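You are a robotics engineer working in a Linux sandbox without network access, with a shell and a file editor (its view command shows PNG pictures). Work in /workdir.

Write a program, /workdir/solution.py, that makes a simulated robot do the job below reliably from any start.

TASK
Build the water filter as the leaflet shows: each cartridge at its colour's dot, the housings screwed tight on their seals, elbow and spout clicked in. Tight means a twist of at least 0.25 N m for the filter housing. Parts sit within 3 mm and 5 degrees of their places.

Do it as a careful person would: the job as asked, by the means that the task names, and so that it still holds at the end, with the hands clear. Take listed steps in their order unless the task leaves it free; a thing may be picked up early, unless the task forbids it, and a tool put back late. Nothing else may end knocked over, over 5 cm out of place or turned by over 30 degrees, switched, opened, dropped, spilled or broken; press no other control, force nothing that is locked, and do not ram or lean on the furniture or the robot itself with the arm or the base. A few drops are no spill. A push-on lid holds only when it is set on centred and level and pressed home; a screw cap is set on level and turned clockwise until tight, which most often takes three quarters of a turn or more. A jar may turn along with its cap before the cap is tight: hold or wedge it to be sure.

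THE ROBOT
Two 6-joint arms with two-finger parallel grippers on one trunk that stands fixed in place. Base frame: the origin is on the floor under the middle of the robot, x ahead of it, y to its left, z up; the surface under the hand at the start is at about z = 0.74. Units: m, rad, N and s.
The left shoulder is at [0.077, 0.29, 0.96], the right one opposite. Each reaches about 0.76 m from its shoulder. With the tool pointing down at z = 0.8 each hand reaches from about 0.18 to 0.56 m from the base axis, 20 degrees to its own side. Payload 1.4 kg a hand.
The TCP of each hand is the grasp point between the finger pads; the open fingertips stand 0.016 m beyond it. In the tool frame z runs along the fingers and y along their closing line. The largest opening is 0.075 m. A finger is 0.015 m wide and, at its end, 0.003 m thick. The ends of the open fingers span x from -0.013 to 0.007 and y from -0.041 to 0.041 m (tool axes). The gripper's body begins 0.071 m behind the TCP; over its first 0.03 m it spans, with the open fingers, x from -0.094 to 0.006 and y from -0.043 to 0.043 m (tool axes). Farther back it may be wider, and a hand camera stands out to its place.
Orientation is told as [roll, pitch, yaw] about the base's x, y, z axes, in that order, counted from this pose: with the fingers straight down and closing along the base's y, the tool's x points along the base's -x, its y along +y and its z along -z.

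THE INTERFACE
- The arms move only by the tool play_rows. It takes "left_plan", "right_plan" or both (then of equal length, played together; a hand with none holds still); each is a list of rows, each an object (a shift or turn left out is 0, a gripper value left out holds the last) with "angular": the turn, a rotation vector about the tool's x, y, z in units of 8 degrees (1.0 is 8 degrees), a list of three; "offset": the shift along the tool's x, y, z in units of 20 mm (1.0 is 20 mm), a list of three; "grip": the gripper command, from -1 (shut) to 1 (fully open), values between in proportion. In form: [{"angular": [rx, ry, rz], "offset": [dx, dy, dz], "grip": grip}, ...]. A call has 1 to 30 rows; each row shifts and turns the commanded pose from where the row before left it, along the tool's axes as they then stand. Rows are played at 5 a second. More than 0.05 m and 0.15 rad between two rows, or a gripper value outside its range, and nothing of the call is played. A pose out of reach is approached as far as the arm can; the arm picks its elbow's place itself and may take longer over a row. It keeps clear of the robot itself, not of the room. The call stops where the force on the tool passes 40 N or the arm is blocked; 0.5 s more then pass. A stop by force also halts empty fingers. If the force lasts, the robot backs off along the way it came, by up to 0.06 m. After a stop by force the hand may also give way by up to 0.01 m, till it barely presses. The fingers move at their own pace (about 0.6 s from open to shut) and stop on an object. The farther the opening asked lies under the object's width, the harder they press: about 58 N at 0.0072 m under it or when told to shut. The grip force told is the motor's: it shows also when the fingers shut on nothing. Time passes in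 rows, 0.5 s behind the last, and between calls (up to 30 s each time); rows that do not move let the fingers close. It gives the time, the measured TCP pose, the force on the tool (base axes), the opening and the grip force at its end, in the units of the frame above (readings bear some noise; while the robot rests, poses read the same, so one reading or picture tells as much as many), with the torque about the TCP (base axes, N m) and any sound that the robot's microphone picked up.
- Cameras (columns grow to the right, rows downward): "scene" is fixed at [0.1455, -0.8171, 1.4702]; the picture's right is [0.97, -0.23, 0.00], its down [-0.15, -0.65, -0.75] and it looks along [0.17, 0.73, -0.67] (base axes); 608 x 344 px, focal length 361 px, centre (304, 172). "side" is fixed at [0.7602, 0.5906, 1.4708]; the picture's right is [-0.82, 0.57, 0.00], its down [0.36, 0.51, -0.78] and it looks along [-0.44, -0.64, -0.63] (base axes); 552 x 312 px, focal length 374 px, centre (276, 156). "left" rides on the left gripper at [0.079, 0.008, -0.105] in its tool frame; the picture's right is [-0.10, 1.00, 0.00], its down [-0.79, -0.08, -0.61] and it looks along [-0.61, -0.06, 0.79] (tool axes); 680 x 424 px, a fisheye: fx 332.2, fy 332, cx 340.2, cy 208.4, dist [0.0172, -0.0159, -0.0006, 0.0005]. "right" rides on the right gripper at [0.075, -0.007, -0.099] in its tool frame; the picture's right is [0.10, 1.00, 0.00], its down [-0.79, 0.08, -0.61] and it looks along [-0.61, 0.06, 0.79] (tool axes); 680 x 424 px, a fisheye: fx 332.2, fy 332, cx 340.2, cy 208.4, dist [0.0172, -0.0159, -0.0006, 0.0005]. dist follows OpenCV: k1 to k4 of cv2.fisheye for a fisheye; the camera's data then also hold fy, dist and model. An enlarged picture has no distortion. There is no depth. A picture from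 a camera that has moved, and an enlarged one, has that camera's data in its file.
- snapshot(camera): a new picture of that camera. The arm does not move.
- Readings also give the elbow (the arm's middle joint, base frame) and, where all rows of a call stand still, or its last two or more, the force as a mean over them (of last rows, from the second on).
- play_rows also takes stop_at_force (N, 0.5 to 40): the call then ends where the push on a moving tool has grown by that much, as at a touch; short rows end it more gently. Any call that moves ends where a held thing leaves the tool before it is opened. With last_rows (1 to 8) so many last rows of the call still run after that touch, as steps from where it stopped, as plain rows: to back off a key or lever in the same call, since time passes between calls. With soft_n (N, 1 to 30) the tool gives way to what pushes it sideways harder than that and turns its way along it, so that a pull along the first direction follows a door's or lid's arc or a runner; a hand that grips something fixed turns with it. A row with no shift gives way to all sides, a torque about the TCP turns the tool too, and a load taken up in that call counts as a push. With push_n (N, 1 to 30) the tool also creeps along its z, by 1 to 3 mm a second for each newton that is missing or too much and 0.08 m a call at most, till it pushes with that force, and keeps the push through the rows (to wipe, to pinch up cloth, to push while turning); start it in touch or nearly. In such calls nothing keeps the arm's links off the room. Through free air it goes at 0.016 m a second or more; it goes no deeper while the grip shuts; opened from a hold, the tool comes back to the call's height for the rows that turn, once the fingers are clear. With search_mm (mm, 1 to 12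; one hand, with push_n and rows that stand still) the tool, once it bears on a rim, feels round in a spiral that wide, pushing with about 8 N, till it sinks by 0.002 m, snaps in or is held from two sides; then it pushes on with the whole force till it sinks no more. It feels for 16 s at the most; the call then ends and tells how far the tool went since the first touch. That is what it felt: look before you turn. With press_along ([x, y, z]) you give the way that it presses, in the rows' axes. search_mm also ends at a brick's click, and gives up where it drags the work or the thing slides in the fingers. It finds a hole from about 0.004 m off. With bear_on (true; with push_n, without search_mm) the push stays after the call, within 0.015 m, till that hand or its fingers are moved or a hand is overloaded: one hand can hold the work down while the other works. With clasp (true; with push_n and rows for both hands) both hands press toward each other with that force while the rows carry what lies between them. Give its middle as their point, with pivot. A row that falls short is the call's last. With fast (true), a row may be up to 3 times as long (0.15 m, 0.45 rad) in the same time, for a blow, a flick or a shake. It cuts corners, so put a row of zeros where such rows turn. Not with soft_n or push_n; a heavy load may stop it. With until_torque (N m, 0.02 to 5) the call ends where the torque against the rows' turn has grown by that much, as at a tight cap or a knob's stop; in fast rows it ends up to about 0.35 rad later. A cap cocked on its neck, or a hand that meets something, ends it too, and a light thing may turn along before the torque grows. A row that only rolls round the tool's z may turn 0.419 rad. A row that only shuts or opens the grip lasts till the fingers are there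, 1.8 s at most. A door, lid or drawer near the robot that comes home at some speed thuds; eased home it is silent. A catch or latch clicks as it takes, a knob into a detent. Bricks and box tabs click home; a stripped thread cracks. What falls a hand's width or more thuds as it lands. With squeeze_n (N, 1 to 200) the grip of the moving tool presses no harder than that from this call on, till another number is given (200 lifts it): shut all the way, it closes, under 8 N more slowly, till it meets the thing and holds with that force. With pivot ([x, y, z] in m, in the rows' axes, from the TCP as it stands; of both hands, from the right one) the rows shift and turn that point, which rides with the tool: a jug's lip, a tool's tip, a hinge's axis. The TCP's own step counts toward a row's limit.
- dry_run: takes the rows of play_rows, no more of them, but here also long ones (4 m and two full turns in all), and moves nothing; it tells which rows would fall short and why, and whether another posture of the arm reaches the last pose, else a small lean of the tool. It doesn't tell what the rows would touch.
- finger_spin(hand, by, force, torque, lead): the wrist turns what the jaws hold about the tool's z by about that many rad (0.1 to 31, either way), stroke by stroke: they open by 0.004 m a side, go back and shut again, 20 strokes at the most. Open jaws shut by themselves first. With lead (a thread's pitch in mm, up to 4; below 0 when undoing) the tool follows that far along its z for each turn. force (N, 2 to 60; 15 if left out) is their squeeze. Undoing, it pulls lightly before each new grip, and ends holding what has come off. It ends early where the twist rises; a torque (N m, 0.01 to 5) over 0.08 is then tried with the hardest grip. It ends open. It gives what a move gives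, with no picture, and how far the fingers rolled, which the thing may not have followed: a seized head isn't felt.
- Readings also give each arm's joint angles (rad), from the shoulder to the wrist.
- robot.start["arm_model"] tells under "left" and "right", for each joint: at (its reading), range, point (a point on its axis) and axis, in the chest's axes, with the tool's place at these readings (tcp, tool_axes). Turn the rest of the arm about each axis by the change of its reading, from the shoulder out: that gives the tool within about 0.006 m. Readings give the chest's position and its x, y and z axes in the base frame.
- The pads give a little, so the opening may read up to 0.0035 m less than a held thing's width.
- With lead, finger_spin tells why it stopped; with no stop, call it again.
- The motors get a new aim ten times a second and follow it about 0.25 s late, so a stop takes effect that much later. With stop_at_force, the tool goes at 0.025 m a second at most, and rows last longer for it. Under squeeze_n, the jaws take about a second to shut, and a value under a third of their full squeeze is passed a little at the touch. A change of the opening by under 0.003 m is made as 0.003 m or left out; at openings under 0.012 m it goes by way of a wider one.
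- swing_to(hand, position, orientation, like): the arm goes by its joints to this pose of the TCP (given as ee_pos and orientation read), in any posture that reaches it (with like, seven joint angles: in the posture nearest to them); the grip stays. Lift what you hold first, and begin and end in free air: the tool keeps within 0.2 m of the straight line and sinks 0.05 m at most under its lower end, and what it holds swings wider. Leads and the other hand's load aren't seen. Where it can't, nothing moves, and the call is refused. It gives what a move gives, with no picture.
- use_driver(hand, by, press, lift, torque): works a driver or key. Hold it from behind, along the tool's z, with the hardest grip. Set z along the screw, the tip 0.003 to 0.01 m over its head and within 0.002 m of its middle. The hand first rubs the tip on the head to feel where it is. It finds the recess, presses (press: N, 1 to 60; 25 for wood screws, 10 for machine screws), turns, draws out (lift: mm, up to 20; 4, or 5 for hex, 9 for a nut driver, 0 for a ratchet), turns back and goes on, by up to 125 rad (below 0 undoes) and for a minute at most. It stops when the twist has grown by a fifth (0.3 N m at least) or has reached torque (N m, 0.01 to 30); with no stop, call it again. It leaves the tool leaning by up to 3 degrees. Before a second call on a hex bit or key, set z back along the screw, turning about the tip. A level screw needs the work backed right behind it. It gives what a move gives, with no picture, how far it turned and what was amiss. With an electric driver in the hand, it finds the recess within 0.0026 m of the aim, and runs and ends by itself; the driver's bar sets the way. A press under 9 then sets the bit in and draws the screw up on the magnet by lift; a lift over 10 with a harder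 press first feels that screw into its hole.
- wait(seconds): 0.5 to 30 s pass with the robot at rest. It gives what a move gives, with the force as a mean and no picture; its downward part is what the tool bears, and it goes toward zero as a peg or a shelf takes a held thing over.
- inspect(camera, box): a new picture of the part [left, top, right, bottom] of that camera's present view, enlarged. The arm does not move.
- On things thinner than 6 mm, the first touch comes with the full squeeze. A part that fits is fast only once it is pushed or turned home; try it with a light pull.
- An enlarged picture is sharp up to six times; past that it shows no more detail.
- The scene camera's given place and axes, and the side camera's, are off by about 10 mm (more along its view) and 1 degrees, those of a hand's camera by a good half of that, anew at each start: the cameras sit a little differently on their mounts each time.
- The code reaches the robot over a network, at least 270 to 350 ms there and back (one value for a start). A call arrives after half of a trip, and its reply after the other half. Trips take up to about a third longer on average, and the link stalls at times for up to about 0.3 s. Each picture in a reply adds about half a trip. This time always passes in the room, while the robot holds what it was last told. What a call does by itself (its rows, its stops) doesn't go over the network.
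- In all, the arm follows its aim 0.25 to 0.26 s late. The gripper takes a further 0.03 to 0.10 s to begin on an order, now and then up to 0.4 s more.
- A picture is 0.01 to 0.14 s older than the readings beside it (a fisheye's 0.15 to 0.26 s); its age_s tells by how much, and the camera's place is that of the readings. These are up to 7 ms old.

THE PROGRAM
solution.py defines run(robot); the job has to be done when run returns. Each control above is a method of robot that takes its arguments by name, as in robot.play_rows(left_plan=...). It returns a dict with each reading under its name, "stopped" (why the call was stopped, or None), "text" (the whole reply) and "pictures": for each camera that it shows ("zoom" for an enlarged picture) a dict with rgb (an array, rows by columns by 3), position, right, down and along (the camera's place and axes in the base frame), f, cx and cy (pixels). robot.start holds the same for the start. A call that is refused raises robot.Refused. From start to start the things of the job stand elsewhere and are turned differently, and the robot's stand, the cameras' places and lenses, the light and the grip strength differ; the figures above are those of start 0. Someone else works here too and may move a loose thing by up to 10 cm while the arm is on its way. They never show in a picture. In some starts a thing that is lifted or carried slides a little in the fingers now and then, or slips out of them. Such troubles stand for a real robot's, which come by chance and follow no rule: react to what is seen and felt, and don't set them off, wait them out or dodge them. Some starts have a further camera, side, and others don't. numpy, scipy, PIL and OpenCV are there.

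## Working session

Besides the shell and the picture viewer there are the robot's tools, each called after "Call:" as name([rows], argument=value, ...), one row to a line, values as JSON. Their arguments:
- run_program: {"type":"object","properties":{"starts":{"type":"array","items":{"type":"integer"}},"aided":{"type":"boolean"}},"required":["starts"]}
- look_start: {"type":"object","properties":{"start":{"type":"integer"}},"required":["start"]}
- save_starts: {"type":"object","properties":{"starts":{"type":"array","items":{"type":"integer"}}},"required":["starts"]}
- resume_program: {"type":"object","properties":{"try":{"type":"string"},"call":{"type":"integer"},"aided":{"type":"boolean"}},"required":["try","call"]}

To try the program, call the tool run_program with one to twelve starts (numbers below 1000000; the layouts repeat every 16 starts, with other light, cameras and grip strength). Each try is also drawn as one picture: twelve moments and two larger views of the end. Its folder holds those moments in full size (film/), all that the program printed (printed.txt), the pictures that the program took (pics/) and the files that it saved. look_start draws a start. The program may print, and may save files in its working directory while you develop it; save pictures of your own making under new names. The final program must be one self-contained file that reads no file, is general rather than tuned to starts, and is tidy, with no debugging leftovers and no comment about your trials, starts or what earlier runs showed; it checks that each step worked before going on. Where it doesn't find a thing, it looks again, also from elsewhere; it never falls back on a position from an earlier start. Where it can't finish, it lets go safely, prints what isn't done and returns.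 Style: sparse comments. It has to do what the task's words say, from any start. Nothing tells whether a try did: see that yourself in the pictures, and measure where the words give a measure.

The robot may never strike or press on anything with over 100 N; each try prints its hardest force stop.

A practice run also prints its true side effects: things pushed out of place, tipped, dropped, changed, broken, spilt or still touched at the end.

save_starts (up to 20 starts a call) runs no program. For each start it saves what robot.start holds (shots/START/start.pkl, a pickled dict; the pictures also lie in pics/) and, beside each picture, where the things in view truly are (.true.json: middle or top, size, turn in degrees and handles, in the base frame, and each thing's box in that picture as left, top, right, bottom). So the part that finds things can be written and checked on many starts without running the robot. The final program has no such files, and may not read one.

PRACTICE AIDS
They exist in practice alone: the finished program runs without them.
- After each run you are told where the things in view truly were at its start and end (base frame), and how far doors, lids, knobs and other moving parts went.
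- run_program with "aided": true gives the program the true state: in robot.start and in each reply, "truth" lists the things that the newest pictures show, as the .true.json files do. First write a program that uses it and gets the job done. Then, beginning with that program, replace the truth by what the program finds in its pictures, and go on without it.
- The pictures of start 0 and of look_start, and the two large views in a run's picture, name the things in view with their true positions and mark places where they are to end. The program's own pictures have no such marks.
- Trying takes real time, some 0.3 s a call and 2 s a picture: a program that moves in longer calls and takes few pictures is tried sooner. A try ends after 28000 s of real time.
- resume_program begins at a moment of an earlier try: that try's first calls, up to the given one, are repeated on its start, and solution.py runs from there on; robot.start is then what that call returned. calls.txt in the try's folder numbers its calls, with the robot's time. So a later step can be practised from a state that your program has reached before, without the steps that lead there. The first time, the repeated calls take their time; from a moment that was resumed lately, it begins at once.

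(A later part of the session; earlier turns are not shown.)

```bash
cd /workdir && cat src/h_job.py src/i_see.py
```

```text
# ---------------------------------------------------------------- looking and getting about

WORK_AREA = np.stack(grid(np.arange(0.18, 0.72, 0.04), np.arange(-0.62, 0.63, 0.04), [TABLE + 0.02]), 1)
UNSEEN = [box([0.15, -1, 0.7], [0.9, 1, 0.865]),
          Solid(shift([0.57, 0, TABLE]) @ spin(0.63, EY) @ shift([0.2, 0, 0.17]), [0.2, 0.6, 0.17])]


class Cell(Rig):
    """The robot among the things that it knows of."""

    def __init__(self, robot):
        super().__init__(robot)
        self.things, self.unseen = [], UNSEEN

    def solids(self, skip=()):
        known = [t for t in self.things if t.T is not None and t not in skip and all(a.held is not t for a in self.arms)]
        return self.unseen + [s.moved(t.T) for t in known for s in t.solids]

    def parked(self, arm):
        return arm.chain.ik(tool_down([0.27, 0.43 * arm.side, 1.06], 0.4 * arm.side, 0.3))

    def space(self, arm, skip=(), alone=False, berth=0.0, **shape):
        """alone: as it is once the other arm is parked; berth: more room for that arm."""
        other = self.other(arm)
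        places, radii = other.balls(self.parked(other) if alone else other.q)
        return Space(arm, self.solids(skip), (places, radii + berth), **shape)

    def go(self, arm, q, make_way=True):
        """Takes the arm through free air to these joint angles."""
        for berth in (0.0, 0.01, 0.02):
            way = self.find_way(arm, q, make_way, berth)
            legs = [np.linspace(a, b, int(joint_length(b - a) / 0.1) + 2)[1:] for a, b in zip(way[:-1], way[1:])]
            try:
                return self.follow(arm, np.vstack([np.vstack([leg, leg[-1]]) for leg in legs]))
            except Short as short:
                note(short)
        raise Short(f'the {arm.name} arm keeps falling short')

    def find_way(self, arm, q, make_way, berth):
        space, other = self.space(arm, berth=berth), self.other(arm)
        if np.isnan(q).any():
            raise Trouble(f'a pose is out of reach of the {arm.name} arm')
        if joint_length(q - arm.q) > 0.12:
            arm.trim = np.zeros(6)
        make_way = make_way and joint_length(other.q - self.parked(other)) > 0.03
        in_way = make_way and (berth or arm_gaps(*arm.balls(q), *space.other) < 0.02)
        way = None if in_way else space.route(arm.q, q, self.rng)
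        if way is None and make_way:
            self.park(other)
            return self.find_way(arm, q, False, berth)
        if way is None:
            way = space.route(arm.q, q, self.rng, room=0.008)
        if way is None:
            raise Trouble(f'no free way for the {arm.name} arm')
        return way

    def park(self, arm):
        if joint_length(arm.q - self.parked(arm)) > 0.03:
            self.go(arm, self.parked(arm), make_way=False)

    def viewpoints(self, space, targets, near, far, low=0.15, count=250):
        """Joint angles of free poses whose camera looks at one of the targets, and the cameras' poses."""
        arm, rng, n = space.arm, self.rng, 30 * count
        targets = np.atleast_2d(targets)
        up, azimuth = rng.uniform(low, 1, n), rng.uniform(-np.pi, np.pi, n)
        back = np.stack([np.sqrt(1 - up ** 2) * np.cos(azimuth), np.sqrt(1 - up ** 2) * np.sin(azimuth), up], 1)
        eye = targets[rng.integers(len(targets), size=n)] + back * rng.uniform(near, far, (n, 1))
        cameras = frame(-back, rng.normal(size=(n, 3)), eye) @ spin(-0.22, EX)
        q = arm.chain.ik(cameras @ inv(arm.mount))
        keep = np.flatnonzero((arm.chain.margin(q) > 0.06) & (np.abs(q[:, 0]) < 1.4))[:2 * count]
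        keep = keep[space.clearance(q[keep]) > 0.025][:count]
        return q[keep], cameras[keep]

    def scan(self, cells, count, near=0.28, far=0.4):
        """Pictures that show these places, each from several sides."""
        options, shown = [], []
        for arm in self.arms:
            if arm.held:
                continue
            q, cameras = self.viewpoints(self.space(arm, alone=True), cells, near, far, low=0.6)
            block_gripper(arm.lens, inv(arm.mount), OPEN)
            p = apply(inv(cameras), cells)
            depth = np.linalg.norm(p, axis=-1)
            ray = unit(cameras[:, None, :3, 3] - cells)
            worth = arm.lens.clear(arm.lens.pixel(p), depth) * np.minimum(1, near / depth) ** 2 * ray[..., 2]
            sides = np.maximum(0, 0.35 + ray[..., :2] @ np.array([[1, -1, 0, 0], [0, 0, 1, -1]]))
            options += [(arm, each) for each in q]
            shown.append(worth[..., None] * sides)
        shown, total, chosen = np.concatenate(shown), 0, []
        for _ in range(min(count, len(options))):
            both = total + shown
            best = (np.sqrt(both).sum((1, 2)) + 2 * np.sqrt(both.sum(2)).sum(1)).argmax()
            total, shown[best] = both[best], 0
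            chosen.append(options[best])
        return self.visit(chosen)

    def visit(self, stops, at=None, size=0.1):
        """A picture from each of these (arm, joint angles) that can be got to."""
        views = []
        for arm in self.arms:
            own = [q for a, q in stops if a is arm]
            while own:
                q = own.pop(int(np.argmin([joint_length(q - arm.q) for q in own])))
                try:
                    self.go(arm, q)
                except Trouble:
                    continue
                views.append(self.look(arm, at, size))
        return views

    def calibrate(self, views):
        """Finds the base, and learns from its pictures where the hands and their cameras truly are."""
        for arm in self.arms:
            own = [v for v in views if v.arm is arm]
            fit_mount(arm, own[:6])
        base, sightings = None, {}
        for attempt in range(4):
            for view in views:
                view.T = camera_pose(view)
            if base is None:
                base = find_base(views)
            if base is None:
                views += self.scan(WORK_AREA[np.abs(WORK_AREA[:, 1]) < 0.3], 4)
                continue
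            base = self.learn(views, sightings, base)
            wanted = [(arm, q) for arm in self.arms for q in self.new_postures(arm, base, sightings)]
            if not wanted:
                break
            views += self.visit(wanted)
            base = self.learn(views, sightings, base)
        if base is None:
            raise Trouble('the base was not found')
        for view in views:
            view.T = camera_pose(view)
        return base

    def learn(self, views, sightings, base):
        for doubt in (1.0, 0.5):
            for view in views:
                view.T = camera_pose(view)
                if view not in sightings and shown_points(view, base, base_outline) > 70:
                    X, fit = sight_base(view, base, doubt)
                    if fit.share > 0.65 and fit.count > 70:
                        sightings[view] = view, X, fit.info
            base = calibrate(self.arms, list(sightings.values()), base)
        return base

    def new_postures(self, arm, base, sightings):
        """Looks at the base from postures unlike those that it was seen from."""
        known = [view.reading for view in sightings if view.arm is arm]
        if len(known) >= 8:
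            return []
        q, _ = self.viewpoints(self.space(arm, alone=True), apply(base, SEATS + EZ * 0.03), 0.2, 0.32, low=0.5)
        chosen = []
        for _ in range(min(9 - len(known), len(q))):
            apart = np.linalg.norm((q[:, None] - np.array(known + chosen + [arm.q])) * [1, 1, 1, 1, 1, 0.5], axis=-1)
            chosen.append(q[apart.min(1).argmax()])
        return chosen


# ---------------------------------------------------------------- keeping track of the things

SLIDES = [np.array([x, 0, z, 0, turn, 0]) for turn in (0, -0.18, 0.18)
          for x, z in [(0, 0), *(0.008 * np.array([np.cos(a), np.sin(a)]) for a in np.arange(6) * np.pi / 3)]]


class Watch(Cell):
    """Knows where the things of the job are."""

    def __init__(self, robot):
        super().__init__(robot)
        self.base, self.leaflet, self.rest = Base('base'), Leaflet('leaflet'), Rest('wooden rest')
        self.seals = [Seal('seal') for _ in SEATS]
        self.cartridges = [Cartridge('cartridge') for _ in SEATS]
        self.housings = [Housing('housing') for _ in SEATS]
        self.elbow, self.spout = Elbow('elbow'), Spout('spout')
        self.things = [self.base, self.leaflet, *self.cartridges, *self.seals, self.elbow, *self.housings,
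                       self.spout, self.rest]
        self.dots = None

    def missing(self):
        return [t for t in self.things if t.T is None]

    def survey(self):
        views = self.scan(WORK_AREA, 16)
        self.base.T = self.calibrate(views)
        self.search(views)
        dots = apply(self.base.T, SEATS * [1, 0, 0] + [0, DOT_Y, PLATE[2]])
        self.dots = colour_names([colour_at(views, dot + ball_ring(0, 0.004, 0, 5)[:, :3]) for dot in dots])
        shades = [colour_at(views, apply(c.T, ball_ring(0.085, 0.0135, 0, 8)[:, :3])) for c in self.cartridges]
        for cartridge, shade in zip(self.cartridges, colour_names(shades)):
            cartridge.name, cartridge.shade = f'{shade} cartridge', shade

    def search(self, views):
        """Looks in these pictures, and then in more, till every thing is found."""
        for attempt in range(4):
            self.unseen = UNSEEN if self.leaflet.T is None else UNSEEN[:1]
            chart = Chart(views)
            for kind in dict.fromkeys(type(t) for t in self.missing()):
                self.seek(chart, [t for t in self.missing() if type(t) is kind])
            if not self.missing():
                self.unseen = []
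                return
            views += self.scan(WORK_AREA, 10)
        raise Trouble('not found: ' + ', '.join(t.name for t in self.missing()))

    def seek(self, chart, wanted):
        kind = wanted[0]
        others = lambda: [t for t in self.things if t.T is not None and not self.holder(t)
                          and {type(t), type(kind)} != {Seal, Rest}]
        free = ~footprint(others(), 0.008) & (chart.X[:, None] > 0.16) & (np.abs(chart.Y) < 0.66)
        if kind is self.leaflet:
            free &= chart.X[:, None] > self.base.T[0, 3]
        doubtful = []

        def accept(T):
            thing = wanted.pop(0)
            thing.T = T
            free[footprint([thing], 0.012)] = False

        for score, guess in islice(chart.guesses(kind, free), 8 + 5 * len(wanted)):
            share, T = locate(kind, chart.views, guess)
            if share > kind.sure and not self.overlaps(kind, T, others()):
                accept(T)
            else:
                doubtful.append((score * share, share, T))
            if not wanted:
                return
        for _, share, T in sorted(doubtful, key=lambda d: -d[0])[:2 + len(wanted)]:
            if wanted and share > 0.3 and not self.overlaps(kind, T, others()):
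                share, T = locate(kind, self.close_looks(kind, T, 2), T) if isinstance(kind, Part) else (1, T)
                if share > kind.sure - 0.15:
                    accept(T)

    def overlaps(self, thing, T, others):
        inner = [(T @ solid.T)[:3, 3] for solid in thing.solids] + [apply(T, thing.middle)]
        return any(solid.moved(t.T).distance(np.array(inner)).min() < -0.001 for t in others for solid in t.solids)

    def holder(self, thing):
        return next((arm for arm in self.arms if arm.held is thing), None)

    def in_sight(self, arm, cameras, points, skip=()):
        """For each camera pose, the share of the points that nothing hides."""
        eyes = cameras[:, :3, 3]
        block_gripper(arm.lens, inv(arm.mount), arm.width)
        p = apply(inv(cameras), points)
        shown = arm.lens.clear(arm.lens.pixel(p), np.linalg.norm(p, axis=-1))
        arm.lens.blocked[:] = 9
        rays = points[:, None] + unit(eyes[:, None] - points)[:, :, None] * np.arange(0.012, 0.17, 0.012)[:, None]
        other = self.other(arm)
        places, radii = other.balls(other.q, load=np.zeros((0, 4)))
        rays = rays.reshape(-1, *rays.shape[2:])
        zero = np.zeros(rays.shape[1])
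        known = [solid for solid in self.solids(skip) if solid not in self.unseen]
        free = np.minimum(solid_gaps(rays, zero, known), ball_gaps(rays, zero, places, radii + 0.002)) > 0
        return (shown & free.reshape(shown.shape)).mean(1)

    def good_view(self, arm, points, skip, unlike=(), near=0.17, far=0.36, low=0.3, alone=False):
        """The worth and joint angles of a look at these points, from a side unlike those given."""
        middle = points.mean(0)
        q, cameras = self.viewpoints(self.space(arm, alone=alone, berth=0.02), middle, near, far, low, 200)
        if not len(q):
            return 0.0, None
        way = cameras[:, :3, 3] - middle
        worth = self.in_sight(arm, cameras, points, skip) ** 2 * (near / np.linalg.norm(way, axis=1)) ** 0.5
        for side in unlike:
            worth *= np.linalg.norm(np.cross(unit(way), unit(side)), axis=1) ** 2
        worth *= 1 - 0.15 * np.minimum(joint_length(q - arm.q), 1)
        return worth.max(), q[worth.argmax()]

    def close_looks(self, thing, T, count):
        """Enlarged pictures of what lies at T, from several sides."""
        points, views = apply(T, thing.balls[::len(thing.balls) // 6 + 1, :3]), []
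        for _ in range(count):
            unlike = [view.T[:3, 3] - points.mean(0) for view in views]
            options = [(*self.good_view(arm, points, [thing], unlike, low=0.6, alone=True), arm)
                       for arm in self.arms if not arm.held]
            worth, q, arm = max(options, key=lambda option: option[0])
            if worth > 0:
                views += self.visit([(arm, q)], apply(T, thing.middle), thing.reach + 0.025)
        return views

    def find_again(self, thing):
        """Looks for a thing that isn't where it was, first near that place."""
        last, thing.T = apply(thing.T, thing.middle), None
        near = np.linalg.norm((WORK_AREA - last)[:, :2], axis=1) < 0.2
        self.unseen = UNSEEN[:1]
        self.search(self.scan(WORK_AREA[near] if near.any() else WORK_AREA, 6))

    def move_base(self, T):
        for thing in self.things:
            if thing.mounted:
                thing.T = T @ inv(self.base.T) @ thing.T
        self.base.T = T

    def near(self, point, but=None):
        return [t for t in self.things if t not in (self.base, but) and t.T is not None and norm(t.T[:3, 3] - point) < 0.3]

    def camera_errors(self, views, at, doubt=1.0):
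        """A fit without terms: x[:6] is free for a part, x[6:9] moves the base, and six more each picture's camera."""
        base = np.array([0.0015, 0.0015, 0.005]) * doubt
        fit = Fit([], np.r_[[1e-6] * 6, base, np.tile([0.0012] * 3 + [0.004] * 3, len(views))])
        fit.error = lambda x, k: shift(at) @ nudge(x[6 * k + 9:6 * k + 15]) @ shift(-at)
        fit.views, fit.base = views, self.base.T
        return fit

    def register(self, views, at, doubt=1.0):
        """Such a fit of the base in these pictures."""
        fit, outline = self.camera_errors(views, at, doubt), behind(self.base.outline, self.base.T, self.near(at))
        fit.terms = [(view, outline, lambda x, k=k, view=view: inv(fit.error(x, k) @ view.T) @ fit.base @ flat_move(x[6:9]))
                     for k, view in enumerate(views)]
        if doubt > 1:
            fit.search(20).search(10)
        return fit.search(5).refine((3, 2))

    def adopt(self, fit):
        """Takes over what such a fit says of the base and of the arms."""
        self.move_base(fit.base @ flat_move(fit.x[6:9]))
        for k, view in enumerate(fit.views):
            view.T = fit.error(fit.x, k) @ view.T
        for arm, k in {view.arm: k for k, view in enumerate(fit.views)}.items():
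            arm.trim = arm.trim + np.nan_to_num(arm.chain.ik(fit.error(fit.x, k) @ arm.T) - arm.q)

    def sight_base(self, views, at):
        """Such a fit, tried more widely where the base is not where it was."""
        fit = self.register(views, at)
        if fit.share < 0.55:
            wide = self.register(views, at, 6)
            fit = wide if wide.share > fit.share + 0.05 else fit
        note('base', round(fit.share, 2), fit.count, fit.x[6:] * 1e3)
        if fit.share < 0.4:
            drawfit(fit, 'lostbase')
            raise Lost(self.base)
        return fit

    def gauge(self, arm, views, at=None):
        """Finds how a part sits in the hand, whose own picture is the first; with at, also against the base there.

        Gives the share of the part's outline that was seen.
        """
        part, tool = arm.held, arm.T
        part.T = tool @ inv(arm.grasp)
        known = self.camera_errors(views, tool[:3, 3]) if at is None else self.sight_base(views, at)
        spread = np.array([0.002, 0.0008, 0.002, 0.015, 0.04, 0.015])
        if not part.round:
            spread[3:] = np.maximum(spread[3:], 0.05 * np.abs(arm.grasp[2, :3]))
        outline = behind(part.outline, part.T, self.near(part.T[:3, 3], part) + [self.base])

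        def laid(grasp, others):
            held = lambda x: known.error(x, 0) @ tool @ nudge(x[:6]) @ inv(grasp)
            terms = [(view, outline, lambda x, k=k, view=view: inv(known.error(x, k) @ view.T) @ held(x))
                     for k, view in enumerate(views)]
            fit = Fit(terms + others, np.r_[spread, known.spread[6:]], known.x).search(8).search(4).refine((3, 2))
            fit.terms, fit.grasp = terms, grasp @ inv(nudge(fit.x[:6]))
            return fit.refine([0])

        fit = laid(arm.grasp, known.terms)
        if fit.share < 0.6 or fit.count < 20:
            note('gauge first', round(fit.share, 2), fit.count)
            tried = [laid(arm.grasp @ nudge(slide), []) for slide in SLIDES]
            wide = laid(max(tried, key=lambda each: each.worth).grasp, known.terms)
            fit = wide if wide.worth > 1.1 * fit.worth else fit
        note('gauge', part.name, round(fit.share, 2), fit.count, twist(inv(fit.grasp) @ arm.grasp) * 1e3, fit.x[6:15] * 1e3)
        drawfit(fit, 'gauge')
        share = fit.share * min(1, fit.count / 30)
        if share > 0.3:
            known.x, arm.grasp = fit.x, fit.grasp
        self.adopt(known)
        part.T = arm.T @ inv(arm.grasp)
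        return share

    def on_base(self, part, views, guesses, spread):
        """The share of a part's outline that these registered pictures show, and its pose."""
        def laid(T, reach):
            outline = behind(part.outline, T, self.near(T[:3, 3], part) + [self.base], 0.0003)
            fit = Fit([(view, outline, lambda x, view=view: inv(view.T) @ T @ nudge(x)) for view in views], spread)
            fit.search(reach).refine((3, 2, 2))
            return fit, T @ nudge(fit.x)

        fits = [laid(laid(T, 8)[1], 4) for T in guesses]
        fit, T = max(fits, key=lambda each: each[0].worth)
        note('on base', part.name, [round(f.share, 2) for f, _ in fits], fit.count, twist(inv(self.base.T) @ T) * 1e3)
        drawfit(fit, 'onbase')
        return fit.share, T
```

```bash
cd /workdir && cat src/j_plan.py src/k_hands.py
```

```text
# ---------------------------------------------------------------- choosing holds

NOTCH = np.radians(10)
TURNS = spin(NOTCH * np.arange(36))
NO_LOAD = np.zeros((0, 4))


def opening(part, width):
    return np.minimum(width + part.play, OPEN)


class Planner(Watch):
    """Chooses how to take a part so that it can be put in its place, if need be by way of the other hand."""

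    def stances(self, arm, part, at, holds, rise, slack=0.0, push=0.0):
        """For each hold of a part at this pose: its least cost, and the part's pose (turned, if round) for it."""
        poses = at @ TURNS if part.round else at[None]
        tools = (poses[:, None] @ holds.poses).reshape(-1, 4, 4)
        width, cost = (np.tile(each, len(poses)) for each in (holds.width, holds.cost))
        steps = [tools, backed(tools), raised(tools, rise), backed(tools, BACK / 2), raised(tools, rise / 2)]
        q = np.array([arm.chain.ik(T) for T in steps])
        margin = arm.chain.margin(q).min(0)
        cost = np.where(margin > 0.09 - 20 * slack, cost + 0.6 * np.exp(-np.maximum(margin, 0) / 0.12), np.inf)
        other = self.other(arm)
        parked, solids = other.balls(self.parked(other), load=NO_LOAD), self.solids([part])
        for each in np.unique(width):
            for k, (own, span) in enumerate([(1, 1), (1, 1), (0, 0), (1, 1), (0, 0)]):
                some = np.flatnonzero((width == each) & np.isfinite(cost))
                space = Space(arm, solids + [solid.moved(at) for solid in part.solids] * own, parked,
                              opening(part, each) if span else each, NO_LOAD)
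                room = space.clearance(q[k, some])
                cost[some] += np.where(room > part.room - slack, 0.1 * np.exp(-np.maximum(room, 0) / 0.003), np.inf)
        some = np.isfinite(cost)
        cost[some] += push / arm.strength(q[0, some], at[:3, 3])
        cost = cost.reshape(len(poses), -1)
        return cost.min(0), poses[cost.argmin(0)]

    def meetings(self, giver, part, gives, takes, rounds=3):
        """Hand-overs found by trying: rows of (cost, giver's hold, giver's tool pose, taker's hold, its grasp)."""
        taker, rng, found = self.other(giver), self.rng, []
        solids = self.solids([part])
        tools = pose(Rotation.random(9000, random_state=rng).as_matrix(),
                     rng.uniform([0.28, -0.14, 0.9], [0.52, 0.14, 1.12], (9000, 3)))
        q = giver.chain.ik(tools)
        keep = giver.chain.margin(q) > 0.15
        tools, q = tools[keep], q[keep]
        keep = Space(giver, solids, None, OPEN, NO_LOAD).clearance(q) > 0.015
        tools, q = tools[keep], q[keep]
        chance = lambda holds: unit(np.exp(-(holds.cost - holds.cost.min()) / 0.6) ** 0.5) ** 2
        if not np.isfinite(gives.cost.min() + takes.cost.min()):
            return found
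        for _ in range(rounds):
            n = 15000
            i, j, k = rng.choice(len(gives.cost), n, p=chance(gives)), rng.choice(len(takes.cost), n, p=chance(takes)), rng.integers(len(q), size=n)
            grasps = (TURNS[rng.integers(len(TURNS), size=n)] if part.round else np.eye(4)) @ takes.poses[j]
            places = tools[k] @ inv(gives.poses[i])
            taken = places @ grasps
            steps = np.array([q[k], giver.chain.ik(backed(tools[k])), taker.chain.ik(taken), taker.chain.ik(backed(taken))])
            margin = np.minimum(giver.chain.margin(steps[:2]).min(0), taker.chain.margin(steps[2:]).min(0))
            cost = gives.cost[i] + takes.cost[j] + 0.6 * np.exp(-np.maximum(margin, 0) / 0.12)
            live = np.flatnonzero(margin > 0.08)[:1500]
            widths = opening(part, gives.width[i])[:, None], opening(part, takes.width[j])[:, None]
            for a, b in ((0, 2), (1, 2), (0, 3)):
                one, two = giver.balls(steps[a, live], widths[0][live], NO_LOAD), taker.balls(steps[b, live], widths[1][live], NO_LOAD)
                load = apply(places[live], part.balls[:, :3]), part.balls[:, 3]
                room = np.min([arm_gaps(*one, *two), ball_gaps(*load, *two) + 0.002, ball_gaps(*load, *one) + 0.002,
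                               solid_gaps(*load, TRUNK + solids) - 0.02,
                               solid_gaps(two[0][:, 4:], two[1][4:], TRUNK + solids) - 0.01], 0)
                cost[live] += 0.3 * np.exp(-np.maximum(room, 0) / 0.004)
                live = live[room > 0.003]
            found += [(cost[m], i[m], tools[k[m]], j[m], grasps[m]) for m in live]
        return sorted(found, key=lambda meeting: meeting[0])

    def by_way_of(self, giver, part, takes):
        """For each hold of the giver: the cost of handing over to one of these holds, and of what follows."""
        cost = np.full(len(part.holds.cost), np.inf)
        for total, i, *_ in self.meetings(giver, part, part.holds, part.holds.costing(takes), 6):
            cost[i] = min(cost[i], total + 1.0)
        return cost

    def best_pick(self, part, ends):
        """The hand, grasp and width with which to take a part; ends: the cost of each hold at its seat."""
        picks = {arm: self.stances(arm, part, part.T, part.holds, 0.03) for arm in self.arms}
        options = [(cost, arm, k) for arm in self.arms for k, cost in enumerate(picks[arm][0] + ends[arm])]
        for passes in (1, 2):
            if min(option[0] for option in options) < 0.8 + 1.2 * passes:
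                break
            for arm in self.arms:
                if np.isfinite(picks[arm][0].min()):
                    onward = ends[self.other(arm)] if passes == 1 else self.by_way_of(self.other(arm), part, ends[arm])
                    found = self.meetings(arm, part, part.holds.costing(picks[arm][0]), part.holds.costing(onward))
                    options += [(cost + 1.0, arm, k) for cost, k, *_ in found[:1]]
        cost, arm, k = min(options, key=lambda option: option[0])
        if not np.isfinite(cost):
            raise Trouble(f'no way was found to take the {part.name}')
        part.T = picks[arm][1][k]
        return arm, part.holds.poses[k], part.holds.width[k]

    def best_meeting(self, giver, part, hold, ends):
        """The giver's tool pose, and the taker's grasp and width, for the next hand-over."""
        taker = self.other(giver)
        found = self.meetings(giver, part, hold, part.holds.costing(ends[taker]), 5)
        found = found or self.meetings(giver, part, hold, part.holds.costing(self.by_way_of(taker, part, ends[giver])), 5)
        if not found:
            raise Trouble(f'no way was found to pass the {part.name} to the other hand')
        _, _, tool, k, grasp = found[0]
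        return tool, grasp, part.holds.width[k]

    def best_push(self, part):
        """The hand, grasp and width with which a part that stands in its port can be pushed hardest."""
        costs = [self.stances(arm, part, part.T, part.holds, 0.0, 0.001, 80)[0] for arm in self.arms]
        side, k = np.unravel_index(np.argmin(costs), np.shape(costs))
        if not np.isfinite(costs[side][k]):
            raise Trouble(f'no way was found to push the {part.name}')
        return self.arms[side], part.holds.poses[k], part.holds.width[k]

    def best_stroke(self, part):
        """The hand, hold and turns (falling) of a long stroke that screws an upright part in, and its easiest turn."""
        options, tools = [], (shift(part.T[:3, 3]) @ TURNS)[:, None] @ part.holds.poses
        for arm in self.arms:
            space, q = self.space(arm, alone=True, width=OPEN), arm.chain.ik(tools)
            drag = np.nan_to_num(np.abs(np.roll(q, 1, 0) - q) @ FRICTION / NOTCH, nan=9)
            free = arm.chain.margin(q) > 0.08
            free[free] = space.clearance(q[free]) > 0.004
            free &= np.roll(free, 1, 0) & (drag < 1.0)
            runs = np.cumprod([np.roll(free, k, 0) for k in range(18)], 0)
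            worth = (runs * [1 - 0.6 * np.roll(drag, k, 0) for k in range(18)]).sum(0) * (1 - 0.5 * part.holds.cost)
            worth[free] *= space.clearance_at(backed(tools[free])) > 0.004
            first, k = np.unravel_index(worth.argmax(), worth.shape)
            notches = first - np.arange(runs[:, first, k].sum() + 1)
            if worth[first, k] > 0:
                easiest = notches[drag[notches[:-1], k].argmin()]
                options.append((worth[first, k], arm, part.holds.poses[k], NOTCH * notches, NOTCH * easiest))
        if not options:
            raise Trouble(f'no way was found to turn the {part.name}')
        return max(options, key=lambda option: option[0])[1:]


# ---------------------------------------------------------------- taking, passing and setting down

def single(grasp, width):
    return Holds(np.r_[grasp.ravel(), width, 0])


class Hands(Planner):
    """Moves the parts."""

    def bring(self, part, seat):
        """Takes a part and passes it on till it is held so that it can go to its seat; gives the hand and the seat."""
        seat = self.base.T @ seat
        ends = {arm: self.stances(arm, part, seat, part.holds.moved(part.lean), part.rise, push=part.push)[0] for arm in self.arms}
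        if not self.holder(part):
            self.pick(part, *self.best_pick(part, ends))
        for _ in range(4):
            arm = self.holder(part)
            hold = single(arm.grasp, arm.span)
            cost, turned_seat = self.stances(arm, part, seat, hold.moved(part.lean), part.rise, slack=0.003)
            if np.isfinite(cost[0]):
                return arm, inv(self.base.T) @ turned_seat[0]
            self.hand_over(arm, part, *self.best_meeting(arm, part, hold, ends))
        raise Trouble(f'no good hold of the {part.name} was reached')

    def pick(self, part, arm, grasp, width):
        self.grip(arm, opening(part, width))
        self.go(arm, arm.chain.ik(backed(part.T @ grasp)))
        view = self.look(arm, apply(part.T, part.middle), part.reach + 0.02)
        share, T = locate(part, [view], part.T, 0.003)
        note('pick', part.name, arm.name, round(share, 2), (apply(T, part.middle) - apply(part.T, part.middle)) * 1e3)
        if share < part.sure - 0.15:
            raise Lost(part)
        part.T = T
        self.seize(arm, part, grasp, width)
        self.line(arm, raised(arm.T, 0.03))
        self.check_hold(arm)

    def seize(self, arm, part, grasp, width):
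        tool = part.T @ grasp
        way = tool[:3, 2]
        self.line(arm, backed(tool, 0.028))
        self.settle(arm, backed(tool, 0.028), way, 0.0015, tries=2)
        self.line(arm, tool, 0.007)
        self.settle(arm, tool, way, tries=3)
        off = twist(inv(tool) @ arm.T)
        self.grip(arm, 0, part.squeeze)
        note('seize', off * 1e3, arm.width, width)
        if not -0.005 < arm.width - width < 0.003:
            self.let_go(arm, opening(part, width))
            raise Lost(part)
        arm.held, arm.span, arm.grasp = part, width, grasp @ nudge(off * [1, 0, 1, 0, 1, 0])

    def check_hold(self, arm):
        part = arm.held
        if arm.width < 0.5 * arm.span:
            arm.held = None
            raise Lost(part)
        self.gauge(arm, [self.look(arm, *self.held_view(arm))], doubt=0.6)

    def held_view(self, arm):
        part = arm.held
        return apply(arm.T @ inv(arm.grasp), part.middle), part.reach + 0.02

    def ease(self, arm):
        """Ends a push."""
        if np.any(arm.torque):
            arm.sense = np.zeros(6)
            self.follow(arm, arm.q, False)

    def let_go(self, arm, width):
        self.ease(arm)
        tool = arm.T
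        self.grip(arm, width)
        arm.held = None
        self.line(arm, backed(tool), 0.01)

    def hand_over(self, giver, part, tool, grasp, width):
        taker = self.other(giver)
        self.go(giver, giver.chain.ik(tool))
        self.check_hold(giver)
        self.grip(taker, opening(part, width))
        self.go(taker, taker.chain.ik(backed(part.T @ grasp)), make_way=False)
        self.take_aim(taker, part)
        self.seize(taker, part, grasp, width)
        self.let_go(giver, opening(part, giver.span))
        self.check_hold(taker)

    def take_aim(self, arm, part):
        """Corrects the pose of a part that is held or mounted by what this hand's camera shows."""
        view = self.look(arm, apply(part.T, part.middle), part.reach + 0.02)
        middle = shift(apply(part.T, part.middle))
        before, after = inv(view.T) @ middle, inv(middle) @ part.T
        outline = behind(part.outline, part.T, self.near(part.T[:3, 3], part))
        fit = Fit([(view, outline, lambda x: before @ nudge(x) @ after)], [0.0015] * 3 + [0.012] * 3)
        fit.search(10).search(5).refine((3, 2, 2))
        note('aim', round(fit.share, 2), fit.count, fit.x * 1e3)
        drawfit(fit, 'aim')
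        if fit.share > 0.4:
            part.T = middle @ nudge(fit.x) @ after

    def both_look(self, arm, places, radius, skip, size=0.07):
        """Enlarged pictures round these places from two sides; the other hand takes those that this one can't."""
        other, at = self.other(arm), np.mean(places, 0)
        points = np.vstack([place + ball_ring(0, radius, 0, 6)[:, :3] for place in places])
        sees = self.in_sight(arm, (arm.T @ arm.mount)[None], points, skip)[0] > 0.4
        views = [self.look(arm, at, size)] if sees else [self.look(arm, *self.held_view(arm))] if arm.held else []
        for _ in range(2 - sees):
            unlike = [view.T[:3, 3] - at for view in views if sees or view.arm is other]
            worth, q = self.good_view(other, points, skip, unlike)
            if worth > 0.05:
                self.go(other, q, make_way=False)
                views.append(self.look(other, at, size))
        return views

    def line_up(self, arm, seat, *heights):
        """Brings the held part down over its seat (on the base), and looks at both at each of these heights."""
        part, goal = arm.held, lambda height: raised(self.base.T @ seat @ arm.grasp, height)
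        self.go(arm, arm.chain.ik(goal(part.rise)))
        for height in heights:
            if height < part.rise:
                self.line(arm, goal(height))
            places = (self.base.T @ seat)[:3, 3] + np.outer([0.012, height + 0.005], EZ)
            self.gauge(arm, self.both_look(arm, places, part.foot, [part], 0.065 + 0.35 * height), places.mean(0))
            if height != heights[-1]:
                self.line(arm, goal(height))

    def bear(self, arm, tools, point, force, **options):
        """Goes through these poses of the tool, pushing a point of it down as hard as given."""
        q = arm.chain.ik(tools)
        torque = np.array([-force * arm.chain.jacobian(each, at)[2] for each, at in zip(q, apply(tools, point))])
        torque[0] = (torque[0] + arm.torque) / 2
        return self.follow(arm, q, False, torque, **options)

    def sink(self, arm, tool, point, most=4.0, step=0.005):
        """Lowers a point of the tool to where this pose has it, pushing where it is held up; gives the height left."""
        force, goal = 0.0, apply(tool, point)
        height = lambda: apply(arm.T, point)[2] - goal[2]
        for _ in range(60):
            before = height()
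            self.bear(arm, blend(arm.T, raised(tool, max(before - step, min(before, 0) - 0.002)), [0.5, 1]), point, force)
            note('sink', force, (apply(arm.T, point) - goal) * 1e3, arm.force)
            if before - height() > 0.001 and height() > -0.006:
                force = 0.0 if height() > 0.004 else force
            elif force >= most:
                break
            else:
                force = min(force + 2.5, most)
        return height()
```

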